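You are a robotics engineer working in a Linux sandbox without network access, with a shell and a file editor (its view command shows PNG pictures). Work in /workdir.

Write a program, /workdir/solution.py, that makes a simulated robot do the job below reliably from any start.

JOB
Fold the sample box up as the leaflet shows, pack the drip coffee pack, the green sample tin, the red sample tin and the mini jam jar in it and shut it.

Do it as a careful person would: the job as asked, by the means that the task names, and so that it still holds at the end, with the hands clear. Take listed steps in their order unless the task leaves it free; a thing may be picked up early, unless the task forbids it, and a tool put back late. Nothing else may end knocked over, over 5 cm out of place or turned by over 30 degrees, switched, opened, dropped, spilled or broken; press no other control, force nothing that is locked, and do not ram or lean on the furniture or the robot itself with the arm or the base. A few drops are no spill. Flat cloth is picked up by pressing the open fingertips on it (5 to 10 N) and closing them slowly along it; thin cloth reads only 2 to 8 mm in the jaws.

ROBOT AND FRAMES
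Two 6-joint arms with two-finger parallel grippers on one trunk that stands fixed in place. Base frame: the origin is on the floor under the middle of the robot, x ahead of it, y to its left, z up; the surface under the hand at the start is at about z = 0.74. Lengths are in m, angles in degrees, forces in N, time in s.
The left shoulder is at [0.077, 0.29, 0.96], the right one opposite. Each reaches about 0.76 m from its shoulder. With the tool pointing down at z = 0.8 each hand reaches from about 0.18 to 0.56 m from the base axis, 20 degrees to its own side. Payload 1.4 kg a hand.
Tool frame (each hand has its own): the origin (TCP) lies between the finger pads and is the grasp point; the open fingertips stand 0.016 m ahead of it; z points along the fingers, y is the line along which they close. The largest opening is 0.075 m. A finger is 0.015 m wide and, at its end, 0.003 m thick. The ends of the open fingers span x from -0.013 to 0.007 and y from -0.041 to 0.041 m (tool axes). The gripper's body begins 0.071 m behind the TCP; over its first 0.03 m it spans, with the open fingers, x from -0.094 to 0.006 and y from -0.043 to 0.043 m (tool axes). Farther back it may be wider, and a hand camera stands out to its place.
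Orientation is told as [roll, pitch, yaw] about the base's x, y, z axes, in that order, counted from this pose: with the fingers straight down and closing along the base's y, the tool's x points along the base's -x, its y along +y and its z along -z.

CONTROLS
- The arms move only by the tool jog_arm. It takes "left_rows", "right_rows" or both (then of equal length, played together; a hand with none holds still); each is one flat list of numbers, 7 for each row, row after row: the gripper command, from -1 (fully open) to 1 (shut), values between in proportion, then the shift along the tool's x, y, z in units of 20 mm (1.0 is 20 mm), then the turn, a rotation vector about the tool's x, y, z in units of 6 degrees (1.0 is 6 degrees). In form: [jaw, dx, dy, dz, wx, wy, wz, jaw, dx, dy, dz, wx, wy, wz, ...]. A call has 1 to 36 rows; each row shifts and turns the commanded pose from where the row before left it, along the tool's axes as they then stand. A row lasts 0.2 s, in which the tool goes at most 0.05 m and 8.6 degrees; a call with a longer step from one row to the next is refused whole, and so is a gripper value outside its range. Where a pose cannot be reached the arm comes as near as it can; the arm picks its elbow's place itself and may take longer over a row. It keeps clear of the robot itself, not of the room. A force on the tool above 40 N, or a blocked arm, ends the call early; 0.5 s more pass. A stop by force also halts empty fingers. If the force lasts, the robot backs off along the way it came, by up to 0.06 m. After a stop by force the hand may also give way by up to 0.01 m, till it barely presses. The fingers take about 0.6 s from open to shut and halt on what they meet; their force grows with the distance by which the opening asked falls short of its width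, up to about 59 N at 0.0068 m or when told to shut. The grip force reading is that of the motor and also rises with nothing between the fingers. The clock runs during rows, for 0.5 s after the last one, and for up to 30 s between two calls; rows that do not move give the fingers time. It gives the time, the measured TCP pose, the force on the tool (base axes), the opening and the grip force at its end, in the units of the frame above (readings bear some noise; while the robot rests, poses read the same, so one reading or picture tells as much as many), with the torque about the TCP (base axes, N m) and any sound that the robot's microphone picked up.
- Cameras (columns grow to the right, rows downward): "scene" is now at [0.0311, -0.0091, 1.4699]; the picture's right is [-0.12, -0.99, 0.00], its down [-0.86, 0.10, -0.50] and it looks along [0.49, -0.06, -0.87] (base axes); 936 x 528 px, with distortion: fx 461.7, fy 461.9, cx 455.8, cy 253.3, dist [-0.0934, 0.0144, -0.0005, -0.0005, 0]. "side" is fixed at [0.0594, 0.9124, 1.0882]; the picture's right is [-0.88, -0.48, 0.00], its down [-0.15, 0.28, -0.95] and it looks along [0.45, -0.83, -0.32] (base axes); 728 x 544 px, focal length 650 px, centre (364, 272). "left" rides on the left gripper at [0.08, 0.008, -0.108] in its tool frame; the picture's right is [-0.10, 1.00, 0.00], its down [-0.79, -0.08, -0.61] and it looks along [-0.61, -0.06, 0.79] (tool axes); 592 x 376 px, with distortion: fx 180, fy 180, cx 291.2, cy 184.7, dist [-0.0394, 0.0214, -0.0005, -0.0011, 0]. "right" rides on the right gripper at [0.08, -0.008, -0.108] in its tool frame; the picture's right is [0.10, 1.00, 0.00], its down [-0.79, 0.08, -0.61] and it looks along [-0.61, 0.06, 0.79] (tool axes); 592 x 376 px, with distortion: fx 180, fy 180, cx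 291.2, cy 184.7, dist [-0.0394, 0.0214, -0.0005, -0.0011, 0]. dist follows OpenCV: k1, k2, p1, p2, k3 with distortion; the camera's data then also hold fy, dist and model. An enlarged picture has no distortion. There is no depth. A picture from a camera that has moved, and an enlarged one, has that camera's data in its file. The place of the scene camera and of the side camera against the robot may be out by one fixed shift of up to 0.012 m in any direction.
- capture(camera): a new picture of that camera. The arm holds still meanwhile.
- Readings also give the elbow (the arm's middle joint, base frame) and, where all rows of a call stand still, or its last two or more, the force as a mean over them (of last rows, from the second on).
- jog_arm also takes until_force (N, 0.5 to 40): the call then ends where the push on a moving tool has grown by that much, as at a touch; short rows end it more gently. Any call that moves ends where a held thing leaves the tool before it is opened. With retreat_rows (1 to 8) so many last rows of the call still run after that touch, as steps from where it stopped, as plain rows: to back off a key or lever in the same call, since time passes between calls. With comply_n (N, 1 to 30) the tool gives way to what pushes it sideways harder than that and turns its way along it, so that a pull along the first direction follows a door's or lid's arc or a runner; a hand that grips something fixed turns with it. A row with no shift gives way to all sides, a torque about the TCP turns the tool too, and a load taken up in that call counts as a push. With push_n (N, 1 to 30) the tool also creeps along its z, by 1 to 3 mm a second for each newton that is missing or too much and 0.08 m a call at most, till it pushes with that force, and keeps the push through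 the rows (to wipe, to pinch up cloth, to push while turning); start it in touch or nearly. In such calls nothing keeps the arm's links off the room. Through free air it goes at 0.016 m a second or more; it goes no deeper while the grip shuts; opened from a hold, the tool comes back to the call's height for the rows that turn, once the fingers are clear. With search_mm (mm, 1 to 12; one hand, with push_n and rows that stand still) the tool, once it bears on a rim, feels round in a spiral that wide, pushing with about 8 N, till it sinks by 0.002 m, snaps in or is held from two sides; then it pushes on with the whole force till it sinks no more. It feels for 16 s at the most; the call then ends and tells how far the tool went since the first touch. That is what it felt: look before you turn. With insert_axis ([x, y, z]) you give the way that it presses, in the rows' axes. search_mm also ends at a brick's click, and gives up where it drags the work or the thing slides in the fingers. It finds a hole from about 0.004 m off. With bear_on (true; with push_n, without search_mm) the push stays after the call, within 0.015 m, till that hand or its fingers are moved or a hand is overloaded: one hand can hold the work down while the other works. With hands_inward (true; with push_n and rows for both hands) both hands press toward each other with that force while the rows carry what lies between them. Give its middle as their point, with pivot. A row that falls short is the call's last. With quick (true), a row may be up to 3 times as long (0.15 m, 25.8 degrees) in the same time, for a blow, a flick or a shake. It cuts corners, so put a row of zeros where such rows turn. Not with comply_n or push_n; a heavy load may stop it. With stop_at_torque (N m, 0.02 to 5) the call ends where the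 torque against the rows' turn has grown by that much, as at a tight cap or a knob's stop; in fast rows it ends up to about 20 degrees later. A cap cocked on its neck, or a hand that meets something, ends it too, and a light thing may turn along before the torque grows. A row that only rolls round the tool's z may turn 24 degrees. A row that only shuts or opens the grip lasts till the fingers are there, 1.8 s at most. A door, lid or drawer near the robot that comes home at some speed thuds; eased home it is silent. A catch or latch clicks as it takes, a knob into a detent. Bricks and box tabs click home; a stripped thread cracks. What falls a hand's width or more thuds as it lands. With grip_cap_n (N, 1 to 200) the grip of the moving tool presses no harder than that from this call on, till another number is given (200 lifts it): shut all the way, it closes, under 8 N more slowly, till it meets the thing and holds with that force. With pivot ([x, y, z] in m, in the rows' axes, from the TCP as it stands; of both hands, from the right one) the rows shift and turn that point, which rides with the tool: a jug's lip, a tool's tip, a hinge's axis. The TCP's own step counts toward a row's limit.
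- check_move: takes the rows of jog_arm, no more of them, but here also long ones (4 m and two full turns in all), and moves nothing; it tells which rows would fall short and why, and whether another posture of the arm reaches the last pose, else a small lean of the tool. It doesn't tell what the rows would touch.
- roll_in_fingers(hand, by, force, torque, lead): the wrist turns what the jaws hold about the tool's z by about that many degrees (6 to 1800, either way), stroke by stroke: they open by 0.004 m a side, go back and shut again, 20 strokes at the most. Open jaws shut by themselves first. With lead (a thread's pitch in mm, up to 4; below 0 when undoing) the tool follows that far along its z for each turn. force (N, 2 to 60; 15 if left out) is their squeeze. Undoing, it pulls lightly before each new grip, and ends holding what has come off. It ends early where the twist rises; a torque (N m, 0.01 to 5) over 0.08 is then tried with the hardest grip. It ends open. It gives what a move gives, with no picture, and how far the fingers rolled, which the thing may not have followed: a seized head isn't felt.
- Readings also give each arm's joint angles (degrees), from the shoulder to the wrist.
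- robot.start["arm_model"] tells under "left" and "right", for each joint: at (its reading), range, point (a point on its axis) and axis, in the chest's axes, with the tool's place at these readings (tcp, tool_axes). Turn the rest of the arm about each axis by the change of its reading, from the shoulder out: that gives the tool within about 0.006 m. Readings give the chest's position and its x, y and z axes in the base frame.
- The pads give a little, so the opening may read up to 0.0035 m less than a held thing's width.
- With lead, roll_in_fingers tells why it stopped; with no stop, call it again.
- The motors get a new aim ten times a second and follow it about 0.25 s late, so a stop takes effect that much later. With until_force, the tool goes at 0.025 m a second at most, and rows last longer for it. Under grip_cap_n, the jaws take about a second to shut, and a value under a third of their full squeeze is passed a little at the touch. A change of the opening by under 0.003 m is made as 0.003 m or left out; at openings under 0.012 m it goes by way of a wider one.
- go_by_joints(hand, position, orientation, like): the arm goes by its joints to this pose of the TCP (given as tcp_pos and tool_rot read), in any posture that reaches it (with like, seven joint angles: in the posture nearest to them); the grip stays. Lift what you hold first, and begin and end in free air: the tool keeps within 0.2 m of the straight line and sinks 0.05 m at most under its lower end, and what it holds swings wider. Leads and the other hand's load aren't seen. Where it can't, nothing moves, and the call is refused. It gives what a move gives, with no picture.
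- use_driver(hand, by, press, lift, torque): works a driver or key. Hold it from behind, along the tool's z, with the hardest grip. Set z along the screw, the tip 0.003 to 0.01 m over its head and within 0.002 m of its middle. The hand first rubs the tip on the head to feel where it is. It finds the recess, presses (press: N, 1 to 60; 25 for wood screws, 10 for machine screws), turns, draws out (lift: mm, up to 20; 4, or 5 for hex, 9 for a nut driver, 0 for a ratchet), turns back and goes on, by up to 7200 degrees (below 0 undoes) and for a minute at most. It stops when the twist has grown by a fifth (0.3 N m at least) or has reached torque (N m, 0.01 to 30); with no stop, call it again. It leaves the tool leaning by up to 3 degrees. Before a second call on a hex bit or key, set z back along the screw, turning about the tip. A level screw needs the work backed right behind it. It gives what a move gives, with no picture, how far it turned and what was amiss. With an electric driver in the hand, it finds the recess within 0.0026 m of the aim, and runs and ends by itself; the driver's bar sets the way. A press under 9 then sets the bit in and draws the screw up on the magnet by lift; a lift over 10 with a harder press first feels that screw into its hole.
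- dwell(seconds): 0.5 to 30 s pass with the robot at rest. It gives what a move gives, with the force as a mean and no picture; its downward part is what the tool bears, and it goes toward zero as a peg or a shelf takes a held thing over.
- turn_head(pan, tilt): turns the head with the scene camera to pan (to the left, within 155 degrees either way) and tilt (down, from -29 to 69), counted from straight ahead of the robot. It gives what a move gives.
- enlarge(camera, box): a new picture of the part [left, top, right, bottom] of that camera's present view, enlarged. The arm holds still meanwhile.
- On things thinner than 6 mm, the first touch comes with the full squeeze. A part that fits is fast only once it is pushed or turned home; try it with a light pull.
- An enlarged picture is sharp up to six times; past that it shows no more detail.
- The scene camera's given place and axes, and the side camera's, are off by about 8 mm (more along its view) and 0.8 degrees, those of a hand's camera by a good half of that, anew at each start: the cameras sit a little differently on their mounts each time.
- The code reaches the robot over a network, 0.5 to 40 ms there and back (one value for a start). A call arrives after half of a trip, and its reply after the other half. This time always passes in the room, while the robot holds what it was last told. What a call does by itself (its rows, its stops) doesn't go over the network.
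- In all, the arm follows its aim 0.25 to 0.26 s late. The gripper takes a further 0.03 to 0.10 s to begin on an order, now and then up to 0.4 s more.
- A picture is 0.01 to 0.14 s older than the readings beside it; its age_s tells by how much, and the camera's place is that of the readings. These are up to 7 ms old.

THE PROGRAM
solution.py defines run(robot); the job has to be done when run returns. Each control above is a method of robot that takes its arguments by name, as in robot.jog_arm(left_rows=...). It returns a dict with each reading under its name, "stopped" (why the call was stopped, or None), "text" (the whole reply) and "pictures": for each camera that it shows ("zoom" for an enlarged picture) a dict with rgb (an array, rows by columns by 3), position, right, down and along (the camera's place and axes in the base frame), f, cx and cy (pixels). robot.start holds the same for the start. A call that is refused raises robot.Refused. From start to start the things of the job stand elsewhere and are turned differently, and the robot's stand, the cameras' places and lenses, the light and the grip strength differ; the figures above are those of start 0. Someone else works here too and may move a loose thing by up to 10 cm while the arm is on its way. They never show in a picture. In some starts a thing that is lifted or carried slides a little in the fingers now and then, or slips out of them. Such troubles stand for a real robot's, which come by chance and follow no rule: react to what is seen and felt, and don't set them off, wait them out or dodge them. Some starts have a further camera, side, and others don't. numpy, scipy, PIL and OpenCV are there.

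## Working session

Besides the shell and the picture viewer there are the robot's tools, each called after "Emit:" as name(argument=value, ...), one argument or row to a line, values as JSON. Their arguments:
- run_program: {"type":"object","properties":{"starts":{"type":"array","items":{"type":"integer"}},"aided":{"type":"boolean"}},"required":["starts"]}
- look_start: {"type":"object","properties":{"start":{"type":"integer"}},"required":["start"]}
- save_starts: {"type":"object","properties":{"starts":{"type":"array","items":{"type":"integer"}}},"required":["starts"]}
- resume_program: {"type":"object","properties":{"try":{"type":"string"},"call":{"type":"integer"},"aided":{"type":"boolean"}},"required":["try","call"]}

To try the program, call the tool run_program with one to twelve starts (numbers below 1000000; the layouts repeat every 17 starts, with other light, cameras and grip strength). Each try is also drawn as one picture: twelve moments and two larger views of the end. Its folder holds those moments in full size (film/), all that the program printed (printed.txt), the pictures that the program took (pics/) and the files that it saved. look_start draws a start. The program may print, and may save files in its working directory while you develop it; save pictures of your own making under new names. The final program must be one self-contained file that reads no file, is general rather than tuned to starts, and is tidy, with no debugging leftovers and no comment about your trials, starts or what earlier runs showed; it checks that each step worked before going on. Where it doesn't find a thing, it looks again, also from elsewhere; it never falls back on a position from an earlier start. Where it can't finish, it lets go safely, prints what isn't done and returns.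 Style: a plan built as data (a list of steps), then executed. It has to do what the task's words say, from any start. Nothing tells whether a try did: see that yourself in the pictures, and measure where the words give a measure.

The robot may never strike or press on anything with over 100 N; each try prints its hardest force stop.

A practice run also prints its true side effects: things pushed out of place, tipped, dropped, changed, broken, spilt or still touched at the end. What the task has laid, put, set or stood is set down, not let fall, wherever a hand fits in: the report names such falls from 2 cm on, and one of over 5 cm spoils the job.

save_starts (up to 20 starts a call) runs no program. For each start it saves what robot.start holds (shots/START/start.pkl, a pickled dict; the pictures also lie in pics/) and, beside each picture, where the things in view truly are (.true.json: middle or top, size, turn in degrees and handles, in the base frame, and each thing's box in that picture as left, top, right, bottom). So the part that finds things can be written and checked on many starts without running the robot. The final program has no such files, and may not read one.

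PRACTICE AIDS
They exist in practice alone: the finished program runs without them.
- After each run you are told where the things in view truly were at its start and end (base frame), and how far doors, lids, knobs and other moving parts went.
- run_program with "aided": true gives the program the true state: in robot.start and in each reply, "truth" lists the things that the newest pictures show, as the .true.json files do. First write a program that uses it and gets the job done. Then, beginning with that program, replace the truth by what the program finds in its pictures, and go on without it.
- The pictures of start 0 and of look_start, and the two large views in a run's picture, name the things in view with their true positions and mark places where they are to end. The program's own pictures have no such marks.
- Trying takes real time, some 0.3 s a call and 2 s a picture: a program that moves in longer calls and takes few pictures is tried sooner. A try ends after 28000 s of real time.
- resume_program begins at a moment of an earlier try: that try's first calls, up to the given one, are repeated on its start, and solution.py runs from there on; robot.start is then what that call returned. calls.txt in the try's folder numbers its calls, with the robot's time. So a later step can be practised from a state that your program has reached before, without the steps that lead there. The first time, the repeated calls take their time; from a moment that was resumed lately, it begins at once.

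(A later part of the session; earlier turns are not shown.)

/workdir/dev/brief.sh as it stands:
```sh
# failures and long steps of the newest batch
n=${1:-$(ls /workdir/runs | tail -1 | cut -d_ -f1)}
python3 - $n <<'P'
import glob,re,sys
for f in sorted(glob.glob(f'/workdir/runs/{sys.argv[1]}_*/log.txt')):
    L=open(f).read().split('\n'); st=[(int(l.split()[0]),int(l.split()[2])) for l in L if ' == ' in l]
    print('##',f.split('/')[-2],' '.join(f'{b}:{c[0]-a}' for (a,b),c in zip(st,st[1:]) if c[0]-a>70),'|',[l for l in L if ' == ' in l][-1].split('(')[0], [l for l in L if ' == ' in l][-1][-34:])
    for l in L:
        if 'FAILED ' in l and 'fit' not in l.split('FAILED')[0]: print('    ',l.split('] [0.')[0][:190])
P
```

Emit:
run_program(
  starts=[19,32,36,41,42,45,49,35,37,38,39,46],
  aided=true,
)

```text
start 19: the program ran to its end; ended at 1077 s after 896 calls; force stops 6, the hardest at 40 N; side effects: none; picture: runs/141_start19/film.png
truly, at the start (base frame, m): sample box middle [0.479, 0.123, 0.741], turned -27.0 degrees; drip coffee pack middle [0.489, -0.297, 0.754], turned 61.0 degrees; sample box inside top [0.48, 0.124, 0.743], turned -27.0 degrees; sample tin middle [0.624, -0.115, 0.754], turned -159.0 degrees; sample tin middle [0.361, -0.121, 0.754], turned 11.0 degrees; mini jam jar middle [0.397, -0.198, 0.757], turned 133.0 degrees; sample box left front ear middle [0.332, 0.081, 0.741], turned to -0.0 degrees (shut 90.0, open 0.0); sample box inner wall middle [0.405, -0.02, 0.741], turned to -0.0 degrees (shut 90.0, open 0.0); sample box wall top middle [0.418, 0.005, 0.741], turned to -0.0 degrees (shut 90.0, open 0.0); sample box front wall middle [0.431, 0.03, 0.741], turned to -0.0 degrees (shut 90.0, open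 0.0); sample box left side middle [0.38, 0.174, 0.741], turned to 0.0 degrees (shut 90.0, open 0.0); sample box right front ear middle [0.53, -0.022, 0.741], turned to -0.0 degrees (shut 90.0, open 0.0); sample box left back ear middle [0.428, 0.266, 0.741], turned to 0.0 degrees (shut 90.0, open 0.0); sample box right side middle [0.579, 0.071, 0.741], turned to 0.0 degrees (shut 90.0, open 0.0); sample box back wall middle [0.527, 0.215, 0.741], turned to -0.0 degrees (shut 90.0, open 0.0)
truly, at the end (base frame, m): sample box middle [0.371, 0.078, 0.741], turned -7.0 degrees; drip coffee pack middle [0.489, -0.297, 0.754], turned 61.0 degrees; sample box inside top [0.371, 0.079, 0.743], turned -7.0 degrees; sample tin middle [0.545, -0.373, 0.755], turned -159.0 degrees; sample tin middle [0.353, -0.291, 0.755], turned 11.0 degrees; mini jam jar middle [0.396, -0.223, 0.757], turned 133.0 degrees; sample box right side middle [0.457, 0.068, 0.767], turned to 90.3 degrees (shut 90.0, open 0.0); sample box right back ear middle [0.437, 0.144, 0.766], turned to 94.2 degrees (shut 90.0, open 0.0); sample box right front ear middle [0.419, -0.004, 0.766], turned to 89.6 degrees (shut 90.0, open 0.0); sample box wall top middle [0.362, 0.002, 0.792], turned to 80.6 degrees (shut 90.0, open 0.0); sample box inner wall middle [0.362, 0.006, 0.768], turned to 98.4 degrees (shut 90.0, open 0.0); sample box front wall middle [0.362, -0.001, 0.767], turned to 89.5 degrees (shut 90.0, open 0.0); sample box back wall middle [0.383, 0.181, 0.741], turned to -0.0 degrees (shut 90.0, open 0.0); sample box left back ear middle [0.321, 0.158, 0.767], turned to 92.5 degrees (shut 90.0, open 0.0); sample box left front ear middle [0.305, 0.009, 0.767], turned to 89.6 degrees (shut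 90.0, open 0.0); sample box left side middle [0.284, 0.088, 0.767], turned to 88.7 degrees (shut 90.0, open 0.0)
truly, parts that move: sample box left front ear turns from 90 (shut) to 0 (open) degrees: -0 at the start, -2.8 to 129.7 on the way, 89.6 at the end; sample box inner wall turns from 90 (shut) to 0 (open) degrees: -0 at the start, -0 to 110.8 on the way, 98.4 at the end; sample box wall top turns from 90 (shut) to 0 (open) degrees: -0 at the start, -0.1 to 97.2 on the way, 80.6 at the end; sample box front wall turns from 90 (shut) to 0 (open) degrees: -0 at the start, -0 to 92.8 on the way, 89.5 at the end; sample box left side turns from 90 (shut) to 0 (open) degrees: 0 at the start, 0 to 135.8 on the way, 88.7 at the end; sample box right front ear turns from 90 (shut) to 0 (open) degrees: -0 at the start, -0 to 130.4 on the way, 89.6 at the end; sample box left back ear turns from 90 (shut) to 0 (open) degrees: 0 at the start, -2.7 to 160.3 on the way, 92.5 at the end; sample box right side turns from 90 (shut) to 0 (open) degrees: 0 at the start, 0 to 133.6 on the way, 90.3 at the end

start 32: the program ran to its end; ended at 1107 s after 860 calls; force stops 2, the hardest at 40 N; side effects: none; picture: runs/141_start32/film.png
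truly, at the start (base frame, m): sample box middle [0.383, 0.217, 0.741], turned 26.0 degrees; drip coffee pack middle [0.446, -0.053, 0.754], turned 31.0 degrees; sample box inside top [0.383, 0.219, 0.743], turned 26.0 degrees; sample tin middle [0.546, 0.001, 0.754], turned 141.0 degrees; sample tin middle [0.648, -0.125, 0.754], turned 108.0 degrees; mini jam jar middle [0.359, -0.162, 0.757], turned -145.0 degrees; sample box left side middle [0.283, 0.168, 0.741], turned to 0.0 degrees (shut 90.0, open 0.0); sample box left front ear middle [0.329, 0.074, 0.741], turned to -0.0 degrees (shut 90.0, open 0.0); sample box left back ear middle [0.238, 0.262, 0.741], turned to 0.0 degrees (shut 90.0, open 0.0); sample box front wall middle [0.429, 0.123, 0.741], turned to -0.0 degrees (shut 90.0, open 0.0); sample box back wall middle [0.338, 0.311, 0.741], turned to -0.0 degrees (shut 90.0, open 0.0); sample box wall top middle [0.441, 0.098, 0.741], turned to -0.0 degrees (shut 90.0, open 0.0); sample box inner wall middle [0.453, 0.073, 0.741], turned to -0.0 degrees (shut 90.0, open 0.0); sample box left lid wing middle [0.202, 0.359, 0.741], turned to 0.0 degrees (shut 90.0, open 0.0); sample box right side middle [0.484, 0.266, 0.741], turned to -0.0 degrees (shut 90.0, open 0.0); sample box lid middle [0.295, 0.4, 0.741], turned to -0.0 degrees (shut 90.0, open 0.0)
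truly, at the end (base frame, m): sample box middle [0.378, 0.059, 0.741], turned -13.0 degrees; drip coffee pack middle [0.352, 0.097, 0.757], turned -14.0 degrees; sample box inside top [0.378, 0.061, 0.743], turned -13.0 degrees; sample tin middle [0.34, 0.042, 0.758], turned -143.0 degrees; sample tin middle [0.404, 0.025, 0.758], turned 124.0 degrees; mini jam jar middle [0.425, 0.085, 0.76], turned -96.0 degrees; sample box left back ear middle [0.338, 0.144, 0.767], turned to 93.1 degrees (shut 90.0, open 0.0); sample box back wall middle [0.396, 0.136, 0.767], turned to 88.9 degrees (shut 90.0, open 0.0); sample box left lid wing middle [0.298, 0.081, 0.769], turned to 87.9 degrees (shut 90.0, open 0.0); sample box left side middle [0.294, 0.079, 0.767], turned to 89.7 degrees (shut 90.0, open 0.0); sample box right back ear middle [0.452, 0.118, 0.767], turned to 92.9 degrees (shut 90.0, open 0.0)
truly, parts that move: sample box left side turns from 90 (shut) to 0 (open) degrees: 0 at the start, 0 to 136.6 on the way, 89.7 at the end; sample box left front ear turns from 90 (shut) to 0 (open) degrees: -0 at the start, -4.3 to 127.7 on the way, 89.6 at the end; sample box left back ear turns from 90 (shut) to 0 (open) degrees: 0 at the start, -4.3 to 159.7 on the way, 93.1 at the end; sample box front wall turns from 90 (shut) to 0 (open) degrees: -0 at the start, -0 to 93.3 on the way, 89.5 at the end; sample box back wall turns from 90 (shut) to 0 (open) degrees: -0 at the start, -1.4 to 90.7 on the way, 88.9 at the end; sample box wall top turns from 90 (shut) to 0 (open) degrees: -0 at the start, -0.2 to 97.4 on the way, 82.2 at the end; sample box inner wall turns from 90 (shut) to 0 (open) degrees: -0 at the start, -0 to 110.8 on the way, 96.9 at the end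; sample box left lid wing turns from 90 (shut) to 0 (open) degrees: 0 at the start, 0 to 149.3 on the way, 87.9 at the end

start 36: the program ran to its end; ended at 1293 s after 1023 calls; force stops 5, the hardest at 40 N; side effects: none; picture: runs/141_start36/film.png
truly, at the start (base frame, m): sample box middle [0.479, 0.123, 0.741], turned -27.0 degrees; drip coffee pack middle [0.489, -0.297, 0.754], turned 61.0 degrees; sample box inside top [0.48, 0.124, 0.743], turned -27.0 degrees; sample tin middle [0.624, -0.115, 0.754], turned -159.0 degrees; sample tin middle [0.361, -0.121, 0.754], turned 11.0 degrees; mini jam jar middle [0.397, -0.198, 0.757], turned 133.0 degrees; sample box left front ear middle [0.332, 0.081, 0.741], turned to -0.0 degrees (shut 90.0, open 0.0); sample box inner wall middle [0.405, -0.02, 0.741], turned to -0.0 degrees (shut 90.0, open 0.0); sample box wall top middle [0.418, 0.005, 0.741], turned to -0.0 degrees (shut 90.0, open 0.0); sample box front wall middle [0.431, 0.03, 0.741], turned to -0.0 degrees (shut 90.0, open 0.0); sample box left side middle [0.38, 0.174, 0.741], turned to 0.0 degrees (shut 90.0, open 0.0); sample box right front ear middle [0.53, -0.022, 0.741], turned to -0.0 degrees (shut 90.0, open 0.0); sample box left back ear middle [0.428, 0.266, 0.741], turned to 0.0 degrees (shut 90.0, open 0.0); sample box right side middle [0.579, 0.071, 0.741], turned to 0.0 degrees (shut 90.0, open 0.0); sample box back wall middle [0.527, 0.215, 0.741], turned to -0.0 degrees (shut 90.0, open 0.0); sample box right back ear middle [0.626, 0.163, 0.741], turned to 0.0 degrees (shut 90.0, open 0.0)
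truly, at the end (base frame, m): sample box middle [0.379, 0.055, 0.741], turned -10.0 degrees; drip coffee pack middle [0.353, 0.093, 0.757], turned -10.0 degrees; sample box inside top [0.379, 0.057, 0.743], turned -10.0 degrees; sample tin middle [0.338, 0.036, 0.758], turned -153.0 degrees; sample tin middle [0.406, 0.025, 0.758], turned 33.0 degrees; mini jam jar middle [0.424, 0.083, 0.76], turned 170.0 degrees; sample box left back ear middle [0.334, 0.139, 0.767], turned to 92.1 degrees (shut 90.0, open 0.0); sample box back wall middle [0.392, 0.134, 0.767], turned to 89.0 degrees (shut 90.0, open 0.0); sample box left lid wing middle [0.298, 0.073, 0.769], turned to 89.1 degrees (shut 90.0, open 0.0); sample box right back ear middle [0.449, 0.118, 0.767], turned to 94.4 degrees (shut 90.0, open 0.0); sample box left side middle [0.294, 0.07, 0.767], turned to 89.7 degrees (shut 90.0, open 0.0); sample box lid middle [0.38, 0.061, 0.788], turned to 93.6 degrees (shut 90.0, open 0.0)
truly, parts that move: sample box left front ear turns from 90 (shut) to 0 (open) degrees: -0 at the start, -0 to 128.7 on the way, 89.6 at the end; sample box inner wall turns from 90 (shut) to 0 (open) degrees: -0 at the start, -0.9 to 111.2 on the way, 99 at the end; sample box wall top turns from 90 (shut) to 0 (open) degrees: -0 at the start, -0.2 to 98.3 on the way, 80.2 at the end; sample box front wall turns from 90 (shut) to 0 (open) degrees: -0 at the start, -1 to 94.2 on the way, 89.5 at the end; sample box left side turns from 90 (shut) to 0 (open) degrees: 0 at the start, -0.1 to 129.4 on the way, 89.7 at the end; sample box right front ear turns from 90 (shut) to 0 (open) degrees: -0 at the start, -0 to 127.9 on the way, 89.6 at the end; sample box left back ear turns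 from 90 (shut) to 0 (open) degrees: 0 at the start, 0 to 162.5 on the way, 92.1 at the end; sample box right side turns from 90 (shut) to 0 (open) degrees: 0 at the start, 0 to 125.8 on the way, 89.7 at the end

start 41: the program ran to its end; ended at 1078 s after 831 calls; force stops 0; side effects: none; picture: runs/141_start41/film.png
truly, at the start (base frame, m): sample box middle [0.464, 0.292, 0.741], turned -2.0 degrees; drip coffee pack middle [0.442, -0.17, 0.754], turned 165.0 degrees; sample box inside top [0.465, 0.294, 0.743], turned -2.0 degrees; sample tin middle [0.531, -0.031, 0.754], turned 179.0 degrees; sample tin middle [0.407, -0.069, 0.754], turned 104.0 degrees; mini jam jar middle [0.531, 0.048, 0.757], turned -122.0 degrees; sample box left front ear middle [0.349, 0.192, 0.741], turned to -0.0 degrees (shut 90.0, open 0.0); sample box left side middle [0.353, 0.297, 0.741], turned to 0.0 degrees (shut 90.0, open 0.0); sample box front wall middle [0.46, 0.188, 0.741], turned to -0.0 degrees (shut 90.0, open 0.0); sample box wall top middle [0.459, 0.159, 0.741], turned to -0.0 degrees (shut 90.0, open 0.0); sample box left back ear middle [0.357, 0.4, 0.741], turned to 0.0 degrees (shut 90.0, open 0.0); sample box inner wall middle [0.458, 0.132, 0.741], turned to 0.0 degrees (shut 90.0, open 0.0); sample box back wall middle [0.469, 0.396, 0.741], turned to -0.0 degrees (shut 90.0, open 0.0); sample box right front ear middle [0.571, 0.182, 0.741], turned to -0.0 degrees (shut 90.0, open 0.0); sample box right side middle [0.576, 0.287, 0.741], turned to 0.0 degrees (shut 90.0, open 0.0); sample box left lid wing middle [0.372, 0.503, 0.741], turned to 0.0 degrees (shut 90.0, open 0.0)
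truly, at the end (base frame, m): sample box middle [0.378, 0.059, 0.741], turned -17.0 degrees; drip coffee pack middle [0.353, 0.1, 0.757], turned 161.0 degrees; sample box inside top [0.378, 0.06, 0.743], turned -17.0 degrees; sample tin middle [0.331, 0.042, 0.758], turned 177.0 degrees; sample tin middle [0.401, 0.027, 0.758], turned 148.0 degrees; mini jam jar middle [0.421, 0.076, 0.76], turned -80.0 degrees; sample box left back ear middle [0.344, 0.148, 0.767], turned to 92.0 degrees (shut 90.0, open 0.0); sample box back wall middle [0.402, 0.134, 0.767], turned to 89.4 degrees (shut 90.0, open 0.0); sample box left lid wing middle [0.3, 0.086, 0.769], turned to 88.2 degrees (shut 90.0, open 0.0); sample box left side middle [0.295, 0.085, 0.767], turned to 89.6 degrees (shut 90.0, open 0.0)
truly, parts that move: sample box left front ear turns from 90 (shut) to 0 (open) degrees: -0 at the start, -3.3 to 132.2 on the way, 89.6 at the end; sample box left side turns from 90 (shut) to 0 (open) degrees: 0 at the start, 0 to 136.1 on the way, 89.6 at the end; sample box front wall turns from 90 (shut) to 0 (open) degrees: -0 at the start, -2 to 93 on the way, 89.5 at the end; sample box wall top turns from 90 (shut) to 0 (open) degrees: -0 at the start, -0.1 to 98.3 on the way, 79.9 at the end; sample box left back ear turns from 90 (shut) to 0 (open) degrees: 0 at the start, -3.3 to 161.8 on the way, 92 at the end; sample box inner wall turns from 90 (shut) to 0 (open) degrees: 0 at the start, -3.5 to 109.7 on the way, 99.2 at the end; sample box back wall turns from 90 (shut) to 0 (open) degrees: -0 at the start, -0.2 to 90.7 on the way, 89.4 at the end; sample box right front ear turns from 90 (shut) to 0 (open) degrees: -0 at the start, -0 to 129.2 on the way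, 89.6 at the end

start 42: the program ran to its end; ended at 338 s after 271 calls; force stops 3, the hardest at 40 N; side effects: none; picture: runs/141_start42/film.png
truly, at the start (base frame, m): sample box middle [0.483, 0.067, 0.741], turned 38.0 degrees; drip coffee pack middle [0.274, -0.02, 0.754], turned 20.0 degrees; sample box inside top [0.482, 0.069, 0.743], turned 38.0 degrees; sample tin middle [0.453, -0.224, 0.754], turned -139.0 degrees; sample tin middle [0.378, -0.144, 0.754], turned -90.0 degrees; mini jam jar middle [0.606, -0.135, 0.757], turned -70.0 degrees; sample box left back ear middle [0.331, 0.08, 0.741], turned to 0.0 degrees (shut 90.0, open 0.0); sample box left lid wing middle [0.276, 0.168, 0.741], turned to 0.0 degrees (shut 90.0, open 0.0); sample box left front ear middle [0.46, -0.084, 0.741], turned to -0.0 degrees (shut 90.0, open 0.0); sample box back wall middle [0.419, 0.15, 0.741], turned to -0.0 degrees (shut 90.0, open 0.0); sample box lid middle [0.358, 0.228, 0.741], turned to 0.0 degrees (shut 90.0, open 0.0); sample box left side middle [0.395, -0.001, 0.741], turned to 0.0 degrees (shut 90.0, open 0.0); sample box lid flap middle [0.299, 0.302, 0.741], turned to 0.0 degrees (shut 90.0, open 0.0); sample box right lid wing middle [0.435, 0.292, 0.741], turned to 0.0 degrees (shut 90.0, open 0.0); sample box right back ear middle [0.507, 0.218, 0.741], turned to 0.0 degrees (shut 90.0, open 0.0); sample box front wall middle [0.547, -0.015, 0.741], turned to -0.0 degrees (shut 90.0, open 0.0)
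truly, at the end (base frame, m): sample box middle [0.431, 0.129, 0.742], turned 43.0 degrees; drip coffee pack middle [0.508, -0.362, 0.754], turned 1.0 degrees; sample box inside top [0.43, 0.131, 0.743], turned 43.0 degrees; sample tin middle [0.434, -0.292, 0.755], turned -139.0 degrees; sample tin middle [0.361, -0.265, 0.755], turned -89.0 degrees; mini jam jar middle [0.399, -0.344, 0.757], turned -70.0 degrees; sample box front wall middle [0.502, 0.053, 0.742], turned to 0.0 degrees (shut 90.0, open 0.0); sample box back wall middle [0.36, 0.206, 0.741], turned to -0.0 degrees (shut 90.0, open 0.0); sample box left side middle [0.349, 0.054, 0.742], turned to 0.2 degrees (shut 90.0, open 0.0); sample box right side middle [0.513, 0.205, 0.742], turned to 0.3 degrees (shut 90.0, open 0.0); sample box wall top middle [0.521, 0.032, 0.742], turned to -0.0 degrees (shut 90.0, open 0.0); sample box left front ear middle [0.42, -0.023, 0.742], turned to 0.0 degrees (shut 90.0, open 0.0); sample box left back ear middle [0.279, 0.13, 0.742], turned to 0.1 degrees (shut 90.0, open 0.0); sample box right front ear middle [0.584, 0.128, 0.742], turned to 0.0 degrees (shut 90.0, open 0.0); sample box right back ear middle [0.443, 0.281, 0.742], turned to 0.2 degrees (shut 90.0, open 0.0); sample box inner wall middle [0.54, 0.011, 0.742], turned to 0.0 degrees (shut 90.0, open 0.0)
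truly, parts that move: sample box left back ear turns from 90 (shut) to 0 (open) degrees: 0 at the start, 0 to 0.1 on the way, 0.1 at the end; sample box left lid wing turns from 90 (shut) to 0 (open) degrees: 0 at the start, 0 to 0 on the way, 0 at the end; sample box left front ear turns from 90 (shut) to 0 (open) degrees: -0 at the start, -0 to -0 on the way, 0 at the end; sample box back wall turns from 90 (shut) to 0 (open) degrees: -0 at the start, -0 to -0 on the way, -0 at the end; sample box lid turns from 90 (shut) to 0 (open) degrees: 0 at the start, 0 to 0 on the way, -0 at the end; sample box left side turns from 90 (shut) to 0 (open) degrees: 0 at the start, 0 to 0.2 on the way, 0.2 at the end; sample box lid flap turns from 90 (shut) to 0 (open) degrees: 0 at the start, 0 to 0 on the way, 0 at the end; sample box right lid wing turns from 90 (shut) to 0 (open) degrees: 0 at the start, 0 to 0 on the way, 0 at the end

start 45: the program ran to its end; ended at 1146 s after 874 calls; force stops 2, the hardest at 40 N; side effects: none; picture: runs/141_start45/film.png
truly, at the start (base frame, m): sample box middle [0.374, 0.197, 0.741], turned -3.0 degrees; drip coffee pack middle [0.463, -0.042, 0.754], turned 95.0 degrees; sample box inside top [0.374, 0.198, 0.743], turned -3.0 degrees; sample tin middle [0.578, -0.033, 0.754], turned 36.0 degrees; sample tin middle [0.507, -0.136, 0.754], turned 152.0 degrees; mini jam jar middle [0.286, -0.149, 0.757], turned 130.0 degrees; sample box left front ear middle [0.257, 0.098, 0.741], turned to -0.0 degrees (shut 90.0, open 0.0); sample box front wall middle [0.368, 0.093, 0.741], turned to -0.0 degrees (shut 90.0, open 0.0); sample box wall top middle [0.366, 0.064, 0.741], turned to -0.0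 degrees (shut 90.0, open 0.0); sample box left side middle [0.263, 0.203, 0.741], turned to 0.0 degrees (shut 90.0, open 0.0); sample box inner wall middle [0.365, 0.036, 0.741], turned to -0.0 degrees (shut 90.0, open 0.0); sample box right front ear middle [0.479, 0.085, 0.741], turned to -0.0 degrees (shut 90.0, open 0.0); sample box left back ear middle [0.269, 0.307, 0.741], turned to 0.0 degrees (shut 90.0, open 0.0); sample box right side middle [0.486, 0.19, 0.741], turned to 0.0 degrees (shut 90.0, open 0.0); sample box back wall middle [0.38, 0.301, 0.741], turned to -0.0 degrees (shut 90.0, open 0.0); sample box right back ear middle [0.492, 0.294, 0.741], turned to 0.0 degrees (shut 90.0, open 0.0)
truly, at the end (base frame, m): sample box middle [0.391, 0.052, 0.741], turned -10.0 degrees; drip coffee pack middle [0.365, 0.087, 0.757], turned -10.0 degrees; sample box inside top [0.391, 0.054, 0.743], turned -10.0 degrees; sample tin middle [0.35, 0.033, 0.758], turned 26.0 degrees; sample tin middle [0.42, 0.021, 0.758], turned -164.0 degrees; mini jam jar middle [0.438, 0.082, 0.76], turned -180.0 degrees; sample box left back ear middle [0.346, 0.137, 0.767], turned to 90.6 degrees (shut 90.0, open 0.0); sample box back wall middle [0.405, 0.131, 0.767], turned to 87.6 degrees (shut 90.0, open 0.0); sample box left lid wing middle [0.31, 0.071, 0.772], turned to 88.0 degrees (shut 90.0, open 0.0); sample box left side middle [0.306, 0.068, 0.767], turned to 89.5 degrees (shut 90.0, open 0.0); sample box right back ear middle [0.462, 0.116, 0.767], turned to 90.6 degrees (shut 90.0, open 0.0)
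truly, parts that move: sample box left front ear turns from 90 (shut) to 0 (open) degrees: -0 at the start, -3.3 to 129.4 on the way, 89.6 at the end; sample box front wall turns from 90 (shut) to 0 (open) degrees: -0 at the start, -0 to 92.5 on the way, 89.5 at the end; sample box wall top turns from 90 (shut) to 0 (open) degrees: -0 at the start, -0.1 to 98.1 on the way, 79.7 at the end; sample box left side turns from 90 (shut) to 0 (open) degrees: 0 at the start, 0 to 136.1 on the way, 89.5 at the end; sample box inner wall turns from 90 (shut) to 0 (open) degrees: -0 at the start, -0.2 to 108.8 on the way, 99.4 at the end; sample box right front ear turns from 90 (shut) to 0 (open) degrees: -0 at the start, -0 to 130.6 on the way, 89.6 at the end; sample box left back ear turns from 90 (shut) to 0 (open) degrees: 0 at the start, -3.2 to 160.8 on the way, 90.6 at the end; sample box right side turns from 90 (shut) to 0 (open) degrees: 0 at the start, 0 to 127.4 on the way, 89.2 at the end

start 49: the program ran to its end; ended at 162 s after 109 calls; force stops 0; side effects: none; picture: runs/141_start49/film.png
truly, at the start (base frame, m): sample box middle [0.383, 0.217, 0.741], turned 26.0 degrees; drip coffee pack middle [0.446, -0.053, 0.754], turned 31.0 degrees; sample box inside top [0.383, 0.219, 0.743], turned 26.0 degrees; sample tin middle [0.546, 0.001, 0.754], turned 141.0 degrees; sample tin middle [0.648, -0.125, 0.754], turned 108.0 degrees; mini jam jar middle [0.359, -0.162, 0.757], turned -145.0 degrees; sample box left side middle [0.283, 0.168, 0.741], turned to 0.0 degrees (shut 90.0, open 0.0); sample box left back ear middle [0.238, 0.262, 0.741], turned to 0.0 degrees (shut 90.0, open 0.0); sample box left front ear middle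 [0.329, 0.074, 0.741], turned to -0.0 degrees (shut 90.0, open 0.0); sample box back wall middle [0.338, 0.311, 0.741], turned to -0.0 degrees (shut 90.0, open 0.0); sample box front wall middle [0.429, 0.123, 0.741], turned to -0.0 degrees (shut 90.0, open 0.0); sample box wall top middle [0.441, 0.098, 0.741], turned to -0.0 degrees (shut 90.0, open 0.0); sample box inner wall middle [0.453, 0.073, 0.741], turned to -0.0 degrees (shut 90.0, open 0.0); sample box left lid wing middle [0.202, 0.359, 0.741], turned to 0.0 degrees (shut 90.0, open 0.0); sample box lid middle [0.295, 0.4, 0.741], turned to -0.0 degrees (shut 90.0, open 0.0); sample box right side middle [0.484, 0.266, 0.741], turned to -0.0 degrees (shut 90.0, open 0.0)
truly, at the end (base frame, m): sample box middle [0.383, 0.217, 0.741], turned 26.0 degrees; drip coffee pack middle [0.468, -0.268, 0.754], turned 0.0 degrees; sample box inside top [0.383, 0.219, 0.743], turned 26.0 degrees; sample tin middle [0.321, -0.291, 0.755], turned 141.0 degrees; sample tin middle [0.652, -0.066, 0.755], turned 108.0 degrees; mini jam jar middle [0.365, -0.24, 0.757], turned -144.0 degrees; sample box lid flap middle [0.254, 0.485, 0.741], turned to 0.0 degrees (shut 90.0, open 0.0); sample box lid middle [0.295, 0.4, 0.741], turned to -0.0 degrees (shut 90.0, open 0.0); sample box left lid wing middle [0.202, 0.359, 0.741], turned to 0.0 degrees (shut 90.0, open 0.0); sample box right lid wing middle [0.385, 0.447, 0.741], turned to 0.0 degrees (shut 90.0, open 0.0); sample box back wall middle [0.338, 0.311, 0.741], turned to -0.0 degrees (shut 90.0, open 0.0); sample box left back ear middle [0.238, 0.262, 0.741], turned to 0.0 degrees (shut 90.0, open 0.0); sample box right back ear middle [0.439, 0.359, 0.741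], turned to 0.0 degrees (shut 90.0, open 0.0); sample box left side middle [0.283, 0.168, 0.741], turned to 0.0 degrees (shut 90.0, open 0.0); sample box right side middle [0.484, 0.266, 0.741], turned to -0.0 degrees (shut 90.0, open 0.0)
truly, parts that move: sample box left side turns from 90 (shut) to 0 (open) degrees: 0 at the start, 0 to 0 on the way, 0 at the end; sample box left back ear turns from 90 (shut) to 0 (open) degrees: 0 at the start, 0 to 0 on the way, 0 at the end; sample box left front ear turns from 90 (shut) to 0 (open) degrees: -0 at the start, -0 to -0 on the way, -0 at the end; sample box back wall turns from 90 (shut) to 0 (open) degrees: -0 at the start, -0 to -0 on the way, -0 at the end; sample box front wall turns from 90 (shut) to 0 (open) degrees: -0 at the start, -0 to -0 on the way, -0 at the end; sample box wall top turns from 90 (shut) to 0 (open) degrees: -0 at the start, -0 to -0 on the way, -0 at the end; sample box inner wall turns from 90 (shut) to 0 (open) degrees: -0 at the start, -0 to -0 on the way, -0 at the end; sample box left lid wing turns from 90 (shut) to 0 (open) degrees: 0 at the start, 0 to 0 on the way, 0 at the end

start 35: the program ran to its end; ended at 983 s after 735 calls; force stops 1, the hardest at 40 N; side effects: none; picture: runs/141_start35/film.png
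truly, at the start (base frame, m): sample box middle [0.365, 0.077, 0.741], turned 9.0 degrees; drip coffee pack middle [0.269, -0.268, 0.754], turned -153.0 degrees; sample box inside top [0.365, 0.079, 0.743], turned 9.0 degrees; sample tin middle [0.543, -0.178, 0.754], turned -13.0 degrees; sample tin middle [0.379, -0.226, 0.754], turned 1.0 degrees; mini jam jar middle [0.284, -0.163, 0.757], turned 156.0 degrees; sample box left side middle [0.255, 0.06, 0.741], turned to 0.0 degrees (shut 90.0, open 0.0); sample box left front ear middle [0.271, -0.044, 0.741], turned to -0.0 degrees (shut 90.0, open 0.0); sample box front wall middle [0.381, -0.026, 0.741], turned to -0.0 degrees (shut 90.0, open 0.0); sample box inner wall middle [0.389, -0.082, 0.741], turned to 0.0 degrees (shut 90.0, open 0.0); sample box left back ear middle [0.239, 0.163, 0.741], turned to 0.0 degrees (shut 90.0, open 0.0); sample box wall top middle [0.385, -0.054, 0.741], turned to -0.0 degrees (shut 90.0, open 0.0); sample box back wall middle [0.349, 0.18, 0.741], turned to -0.0 degrees (shut 90.0, open 0.0); sample box right side middle [0.475, 0.094, 0.741], turned to 0.0 degrees (shut 90.0, open 0.0); sample box right front ear middle [0.491, -0.01, 0.741], turned to -0.0 degrees (shut 90.0, open 0.0); sample box left lid wing middle [0.234, 0.266, 0.741], turned to 0.0 degrees (shut 90.0, open 0.0)
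truly, at the end (base frame, m): sample box middle [0.367, 0.041, 0.741], turned -6.0 degrees; drip coffee pack middle [0.34, 0.074, 0.757], turned 174.0 degrees; sample box inside top [0.367, 0.043, 0.743], turned -6.0 degrees; sample tin middle [0.327, 0.02, 0.758], turned -4.0 degrees; sample tin middle [0.399, 0.012, 0.758], turned 9.0 degrees; mini jam jar middle [0.413, 0.074, 0.76], turned -149.0 degrees; sample box left back ear middle [0.317, 0.121, 0.767], turned to 94.0 degrees (shut 90.0, open 0.0); sample box back wall middle [0.376, 0.12, 0.767], turned to 89.5 degrees (shut 90.0, open 0.0); sample box right back ear middle [0.434, 0.108, 0.767], turned to 93.6 degrees (shut 90.0, open 0.0)
truly, parts that move: sample box left side turns from 90 (shut) to 0 (open) degrees: 0 at the start, 0 to 135.7 on the way, 89.6 at the end; sample box left front ear turns from 90 (shut) to 0 (open) degrees: -0 at the start, -2.5 to 128.5 on the way, 89.6 at the end; sample box front wall turns from 90 (shut) to 0 (open) degrees: -0 at the start, -0 to 93.2 on the way, 89.5 at the end; sample box inner wall turns from 90 (shut) to 0 (open) degrees: 0 at the start, -0.2 to 109.7 on the way, 97.6 at the end; sample box left back ear turns from 90 (shut) to 0 (open) degrees: 0 at the start, -2.5 to 163.1 on the way, 94 at the end; sample box wall top turns from 90 (shut) to 0 (open) degrees: -0 at the start, -0.1 to 98.2 on the way, 81.5 at the end; sample box back wall turns from 90 (shut) to 0 (open) degrees: -0 at the start, -3.6 to 90.6 on the way, 89.5 at the end; sample box right side turns from 90 (shut) to 0 (open) degrees: 0 at the start, 0 to 135 on the way, 89.1 at the end

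start 37: the program ran to its end; ended at 960 s after 724 calls; force stops 0; side effects: none; picture: runs/141_start37/film.png
truly, at the start (base frame, m): sample box middle [0.406, 0.128, 0.741], turned 39.0 degrees; drip coffee pack middle [0.535, -0.156, 0.754], turned 20.0 degrees; sample box inside top [0.405, 0.13, 0.743], turned 39.0 degrees; sample tin middle [0.346, -0.12, 0.754], turned -13.0 degrees; sample tin middle [0.267, -0.307, 0.754], turned 89.0 degrees; mini jam jar middle [0.428, -0.258, 0.757], turned -130.0 degrees; sample box left side middle [0.319, 0.059, 0.741], turned to 0.0 degrees (shut 90.0, open 0.0); sample box left back ear middle [0.254, 0.14, 0.741], turned to 0.0 degrees (shut 90.0, open 0.0); sample box left front ear middle [0.385, -0.023, 0.741], turned to -0.0 degrees (shut 90.0, open 0.0); sample box back wall middle [0.341, 0.21, 0.741], turned to -0.0 degrees (shut 90.0, open 0.0); sample box left lid wing middle [0.198, 0.226, 0.741], turned to 0.0 degrees (shut 90.0, open 0.0); sample box front wall middle [0.471, 0.047, 0.741], turned to -0.0 degrees (shut 90.0, open 0.0); sample box wall top middle [0.489, 0.025, 0.741], turned to -0.0 degrees (shut 90.0, open 0.0); sample box lid middle [0.279, 0.287, 0.741], turned to 0.0 degrees (shut 90.0, open 0.0); sample box inner wall middle [0.507, 0.003, 0.741], turned to 0.0 degrees (shut 90.0, open 0.0); sample box right side middle [0.493, 0.198, 0.741], turned to 0.0 degrees (shut 90.0, open 0.0)
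truly, at the end (base frame, m): sample box middle [0.381, 0.055, 0.741], turned -15.0 degrees; drip coffee pack middle [0.36, 0.094, 0.757], turned -14.0 degrees; sample box inside top [0.381, 0.057, 0.743], turned -15.0 degrees; sample tin middle [0.341, 0.037, 0.758], turned 32.0 degrees; sample tin middle [0.409, 0.021, 0.758], turned 119.0 degrees; mini jam jar middle [0.433, 0.084, 0.76], turned -84.0 degrees; sample box left back ear middle [0.344, 0.144, 0.767], turned to 89.8 degrees (shut 90.0, open 0.0); sample box back wall middle [0.402, 0.132, 0.767], turned to 89.2 degrees (shut 90.0, open 0.0); sample box left lid wing middle [0.302, 0.08, 0.769], turned to 87.9 degrees (shut 90.0, open 0.0); sample box left side middle [0.297, 0.078, 0.767], turned to 89.5 degrees (shut 90.0, open 0.0)
truly, parts that move: sample box left side turns from 90 (shut) to 0 (open) degrees: 0 at the start, 0 to 135.5 on the way, 89.5 at the end; sample box left back ear turns from 90 (shut) to 0 (open) degrees: 0 at the start, -2.2 to 159.4 on the way, 89.8 at the end; sample box left front ear turns from 90 (shut) to 0 (open) degrees: -0 at the start, -2.2 to 131.9 on the way, 89.6 at the end; sample box back wall turns from 90 (shut) to 0 (open) degrees: -0 at the start, -1.4 to 90.6 on the way, 89.2 at the end; sample box left lid wing turns from 90 (shut) to 0 (open) degrees: 0 at the start, 0 to 141.1 on the way, 87.9 at the end; sample box front wall turns from 90 (shut) to 0 (open) degrees: -0 at the start, -0 to 92.7 on the way, 89.5 at the end; sample box wall top turns from 90 (shut) to 0 (open) degrees: -0 at the start, -0.1 to 98 on the way, 80.7 at the end; sample box lid turns from 90 (shut) to 0 (open) degrees: 0 at the start, -0.2 to 93.3 on the way, 93.3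 at the end

start 38: the program ran to its end; ended at 1177 s after 885 calls; force stops 0; side effects: none; picture: runs/141_start38/film.png
truly, at the start (base frame, m): sample box middle [0.436, 0.275, 0.741], turned -3.0 degrees; drip coffee pack middle [0.329, -0.187, 0.754], turned -93.0 degrees; sample box inside top [0.436, 0.277, 0.743], turned -3.0 degrees; sample tin middle [0.542, -0.016, 0.754], turned 124.0 degrees; sample tin middle [0.418, -0.19, 0.754], turned 106.0 degrees; mini jam jar middle [0.386, -0.043, 0.757], turned 43.0 degrees; sample box left front ear middle [0.32, 0.176, 0.741], turned to -0.0 degrees (shut 90.0, open 0.0); sample box left side middle [0.325, 0.281, 0.741], turned to 0.0 degrees (shut 90.0, open 0.0); sample box wall top middle [0.43, 0.143, 0.741], turned to -0.0 degrees (shut 90.0, open 0.0); sample box front wall middle [0.431, 0.171, 0.741], turned to -0.0 degrees (shut 90.0, open 0.0); sample box inner wall middle [0.428, 0.115, 0.741], turned to 0.0 degrees (shut 90.0, open 0.0); sample box left back ear middle [0.33, 0.385, 0.741], turned to 0.0 degrees (shut 90.0, open 0.0); sample box right front ear middle [0.542, 0.165, 0.741], turned to -0.0 degrees (shut 90.0, open 0.0); sample box back wall middle [0.441, 0.38, 0.741], turned to -0.0 degrees (shut 90.0, open 0.0); sample box right side middle [0.548, 0.27, 0.741], turned to 0.0 degrees (shut 90.0, open 0.0); sample box left lid wing middle [0.345, 0.487, 0.741], turned to 0.0 degrees (shut 90.0, open 0.0)
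truly, at the end (base frame, m): sample box middle [0.385, 0.064, 0.741], turned -18.0 degrees; drip coffee pack middle [0.366, 0.107, 0.757], turned 162.0 degrees; sample box inside top [0.385, 0.066, 0.743], turned -18.0 degrees; sample tin middle [0.345, 0.05, 0.758], turned 137.0 degrees; sample tin middle [0.41, 0.028, 0.758], turned 103.0 degrees; mini jam jar middle [0.436, 0.088, 0.76], turned 70.0 degrees; sample box left back ear middle [0.353, 0.154, 0.767], turned to 89.7 degrees (shut 90.0, open 0.0); sample box back wall middle [0.41, 0.14, 0.767], turned to 87.6 degrees (shut 90.0, open 0.0); sample box left lid wing middle [0.308, 0.094, 0.77], turned to 88.4 degrees (shut 90.0, open 0.0); sample box left side middle [0.302, 0.091, 0.767], turned to 89.7 degrees (shut 90.0, open 0.0)
truly, parts that move: sample box left front ear turns from 90 (shut) to 0 (open) degrees: -0 at the start, -3.7 to 131.4 on the way, 89.6 at the end; sample box left side turns from 90 (shut) to 0 (open) degrees: 0 at the start, 0 to 136.3 on the way, 89.7 at the end; sample box wall top turns from 90 (shut) to 0 (open) degrees: -0 at the start, -0.2 to 97.6 on the way, 79.3 at the end; sample box front wall turns from 90 (shut) to 0 (open) degrees: -0 at the start, -2.6 to 92.6 on the way, 89.5 at the end; sample box inner wall turns from 90 (shut) to 0 (open) degrees: 0 at the start, -0.8 to 110.4 on the way, 99.7 at the end; sample box left back ear turns from 90 (shut) to 0 (open) degrees: 0 at the start, -3.7 to 159.6 on the way, 89.7 at the end; sample box right front ear turns from 90 (shut) to 0 (open) degrees: -0 at the start, -4.8 to 129.5 on the way, 89.6 at the end; sample box back wall turns from 90 (shut) to 0 (open) degrees: -0 at the start, -0.2 to 90.5 on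 the way, 87.6 at the end

start 39: the program ran to its end; ended at 1038 s after 781 calls; force stops 2, the hardest at 40 N; side effects: none; picture: runs/141_start39/film.png
truly, at the start (base frame, m): sample box middle [0.428, 0.017, 0.741], turned -19.0 degrees; drip coffee pack middle [0.536, -0.227, 0.754], turned -85.0 degrees; sample box inside top [0.428, 0.018, 0.743], turned -19.0 degrees; sample tin middle [0.306, -0.239, 0.754], turned 66.0 degrees; sample tin middle [0.651, -0.175, 0.754], turned -82.0 degrees; mini jam jar middle [0.404, -0.294, 0.757], turned -66.0 degrees; sample box left side middle [0.323, 0.053, 0.741], turned to 0.0 degrees (shut 90.0, open 0.0); sample box left front ear middle [0.288, -0.046, 0.741], turned to -0.0 degrees (shut 90.0, open 0.0); sample box left back ear middle [0.357, 0.151, 0.741], turned to 0.0 degrees (shut 90.0, open 0.0); sample box front wall middle [0.393, -0.082, 0.741], turned to -0.0 degrees (shut 90.0, open 0.0); sample box wall top middle [0.384, -0.109, 0.741], turned to -0.0 degrees (shut 90.0, open 0.0); sample box back wall middle [0.462, 0.115, 0.741], turned to -0.0 degrees (shut 90.0, open 0.0); sample box inner wall middle [0.375, -0.135, 0.741], turned to -0.0 degrees (shut 90.0, open 0.0); sample box left lid wing middle [0.401, 0.245, 0.741], turned to 0.0 degrees (shut 90.0, open 0.0); sample box right side middle [0.533, -0.02, 0.741], turned to 0.0 degrees (shut 90.0, open 0.0); sample box lid middle [0.495, 0.208, 0.741], turned to 0.0 degrees (shut 90.0, open 0.0)
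truly, at the end (base frame, m): sample box middle [0.387, 0.065, 0.741], turned -15.0 degrees; drip coffee pack middle [0.364, 0.103, 0.757], turned 165.0 degrees; sample box inside top [0.388, 0.067, 0.743], turned -15.0 degrees; sample tin middle [0.345, 0.048, 0.758], turned 80.0 degrees; sample tin middle [0.414, 0.034, 0.758], turned -42.0 degrees; mini jam jar middle [0.439, 0.094, 0.76], turned -38.0 degrees; sample box left back ear middle [0.35, 0.152, 0.767], turned to 91.8 degrees (shut 90.0, open 0.0); sample box back wall middle [0.408, 0.142, 0.767], turned to 88.9 degrees (shut 90.0, open 0.0); sample box left lid wing middle [0.308, 0.089, 0.769], turned to 87.9 degrees (shut 90.0, open 0.0); sample box left side middle [0.304, 0.087, 0.767], turned to 89.7 degrees (shut 90.0, open 0.0)
truly, parts that move: sample box left side turns from 90 (shut) to 0 (open) degrees: 0 at the start, 0 to 134.5 on the way, 89.7 at the end; sample box left front ear turns from 90 (shut) to 0 (open) degrees: -0 at the start, -0.6 to 128.4 on the way, 89.6 at the end; sample box left back ear turns from 90 (shut) to 0 (open) degrees: 0 at the start, -0.6 to 163.6 on the way, 91.8 at the end; sample box front wall turns from 90 (shut) to 0 (open) degrees: -0 at the start, -0 to 92.8 on the way, 89.5 at the end; sample box wall top turns from 90 (shut) to 0 (open) degrees: -0 at the start, -0.2 to 98.2 on the way, 79.9 at the end; sample box back wall turns from 90 (shut) to 0 (open) degrees: -0 at the start, -1.5 to 90.7 on the way, 88.9 at the end; sample box inner wall turns from 90 (shut) to 0 (open) degrees: -0 at the start, -0.2 to 111.1 on the way, 99.2 at the end; sample box left lid wing turns from 90 (shut) to 0 (open) degrees: 0 at the start, 0 to 144.8 on the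 way, 87.9 at the end

start 46: the program ran to its end; ended at 1017 s after 779 calls; force stops 4, the hardest at 40 N; side effects: none; picture: runs/141_start46/film.png
truly, at the start (base frame, m): sample box middle [0.353, 0.104, 0.741], turned 1.0 degrees; drip coffee pack middle [0.291, -0.306, 0.754], turned -16.0 degrees; sample box inside top [0.353, 0.105, 0.743], turned 1.0 degrees; sample tin middle [0.35, -0.15, 0.754], turned 6.0 degrees; sample tin middle [0.428, -0.322, 0.754], turned -27.0 degrees; mini jam jar middle [0.236, -0.138, 0.757], turned -81.0 degrees; sample box left front ear middle [0.244, -0.004, 0.741], turned to -0.0 degrees (shut 90.0, open 0.0); sample box front wall middle [0.356, -0.001, 0.741], turned to -0.0 degrees (shut 90.0, open 0.0); sample box wall top middle [0.356, -0.029, 0.741], turned to -0.0 degrees (shut 90.0, open 0.0); sample box inner wall middle [0.357, -0.057, 0.741], turned to -0.0 degrees (shut 90.0, open 0.0); sample box left side middle [0.242, 0.101, 0.741], turned to 0.0 degrees (shut 90.0, open 0.0); sample box right front ear middle [0.467, 0.001, 0.741], turned to -0.0 degrees (shut 90.0, open 0.0); sample box left back ear middle [0.24, 0.205, 0.741], turned to 0.0 degrees (shut 90.0, open 0.0); sample box right side middle [0.465, 0.106, 0.741], turned to 0.0 degrees (shut 90.0, open 0.0); sample box back wall middle [0.351, 0.208, 0.741], turned to -0.0 degrees (shut 90.0, open 0.0); sample box right back ear middle [0.463, 0.21, 0.741], turned to 0.0 degrees (shut 90.0, open 0.0)
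truly, at the end (base frame, m): sample box middle [0.391, 0.061, 0.741], turned -14.0 degrees; drip coffee pack middle [0.369, 0.1, 0.757], turned -14.0 degrees; sample box inside top [0.391, 0.063, 0.743], turned -14.0 degrees; sample tin middle [0.349, 0.042, 0.758], turned 51.0 degrees; sample tin middle [0.419, 0.028, 0.758], turned 19.0 degrees; mini jam jar middle [0.441, 0.091, 0.76], turned -36.0 degrees; sample box left back ear middle [0.351, 0.148, 0.767], turned to 91.0 degrees (shut 90.0, open 0.0); sample box back wall middle [0.409, 0.138, 0.767], turned to 89.4 degrees (shut 90.0, open 0.0); sample box left lid wing middle [0.311, 0.083, 0.77], turned to 87.9 degrees (shut 90.0, open 0.0); sample box left side middle [0.306, 0.081, 0.767], turned to 89.5 degrees (shut 90.0, open 0.0)
truly, parts that move: sample box left front ear turns from 90 (shut) to 0 (open) degrees: -0 at the start, -1.6 to 127.5 on the way, 89.6 at the end; sample box front wall turns from 90 (shut) to 0 (open) degrees: -0 at the start, -0 to 92.7 on the way, 89.5 at the end; sample box wall top turns from 90 (shut) to 0 (open) degrees: -0 at the start, -0.1 to 97.2 on the way, 80.6 at the end; sample box inner wall turns from 90 (shut) to 0 (open) degrees: -0 at the start, -0.3 to 110.9 on the way, 98.6 at the end; sample box left side turns from 90 (shut) to 0 (open) degrees: 0 at the start, 0 to 135.1 on the way, 89.5 at the end; sample box right front ear turns from 90 (shut) to 0 (open) degrees: -0 at the start, -0.9 to 128.9 on the way, 89.6 at the end; sample box left back ear turns from 90 (shut) to 0 (open) degrees: 0 at the start, -1.6 to 158.7 on the way, 91 at the end; sample box right side turns from 90 (shut) to 0 (open) degrees: 0 at the start, 0 to 121.8 on the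 way, 89.2 at the end
```

```bash
cd /workdir; sh dev/brief.sh 141
```

```text
## 141_start19 4:71 6:170 12:179 17:167 | 1062 == 18 fold the left wing up  RBe=94 F=90 T=81 I=98 Fl=62 RW=88]
     939 FAILED Trouble('the box is lost from sight') [('fold', 1450), ('bring_back', 1200), ('move_box', 1191), ('steer_box', 1175), ('watch', 1032)
     1029 FAILED Trouble('the box is lost from sight') [('fold', 1450), ('bring_back', 1200), ('move_box', 1191), ('steer_box', 1175), ('watch', 1032)
     1053 FAILED Trouble('the box is lost from sight') [('fold', 1450), ('bring_back', 1200), ('move_box', 1191), ('steer_box', 1175), ('watch', 1032)
     1077 FAILED Trouble('the box is lost from sight') [('fold', 1450), ('bring_back', 1200), ('move_box', 1191), ('steer_box', 1175), ('watch', 1032)
## 141_start32 4:92 12:176 17:206 23:125 | 1107 == 24 end  =97 B=89 Lid=94 Fl=86 LW=88 RW=88]
## 141_start35 4:81 12:136 16:75 17:87 23:106 | 983 == 24 end  =98 B=90 Lid=92 Fl=88 LW=88 RW=89]
## 141_start36 4:72 12:349 17:138 18:90 23:108 | 1293 == 24 end  =99 B=89 Lid=94 Fl=86 LW=89 RW=88]
## 141_start37 12:125 17:102 23:109 | 960 == 24 end  =98 B=89 Lid=93 Fl=87 LW=88 RW=90]
## 141_start38 4:94 6:102 12:105 17:212 23:108 | 1176 == 24 end  100 B=88 Lid=94 Fl=86 LW=88 RW=88]
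## 141_start39 12:169 17:84 23:110 | 1038 == 24 end  =99 B=89 Lid=94 Fl=86 LW=88 RW=88]
## 141_start41 4:93 6:81 11:82 12:138 17:86 23:127 | 1078 == 24 end  =99 B=89 Lid=93 Fl=87 LW=88 RW=88]
## 141_start42 4:98 | 283 == 5 lay the blank out  8, real 352) [0.430 0.128 y40 t0 ]
     211 FAILED Trouble('the blank does not slide into place') [('move_box', 1191), ('shift_box', 1167)
     275 FAILED Trouble('the blank does not slide into place') [('move_box', 1191), ('shift_box', 1167)
     338 FAILED Trouble('the blank does not slide into place') [('move_box', 1191), ('shift_box', 1167)
## 141_start45 4:88 12:171 17:174 23:105 | 1146 == 24 end  =99 B=88 Lid=93 Fl=87 LW=88 RW=89]
## 141_start46 6:86 12:164 17:83 23:104 | 1017 == 24 end  =99 B=89 Lid=92 Fl=87 LW=88 RW=91]
## 141_start49 4:94 | 162 == 4 clear the work place  9, real 205) [0.383 0.217 y26 t0 ]
     125 FAILED Trouble('the red tin cannot be set aside') [('clear_work_place', 1377), ('set_aside', 1358)
     144 FAILED Trouble('the red tin cannot be set aside') [('clear_work_place', 1377), ('set_aside', 1358)
     162 FAILED Trouble('the red tin cannot be set aside') [('clear_work_place', 1377), ('set_aside', 1358)
```

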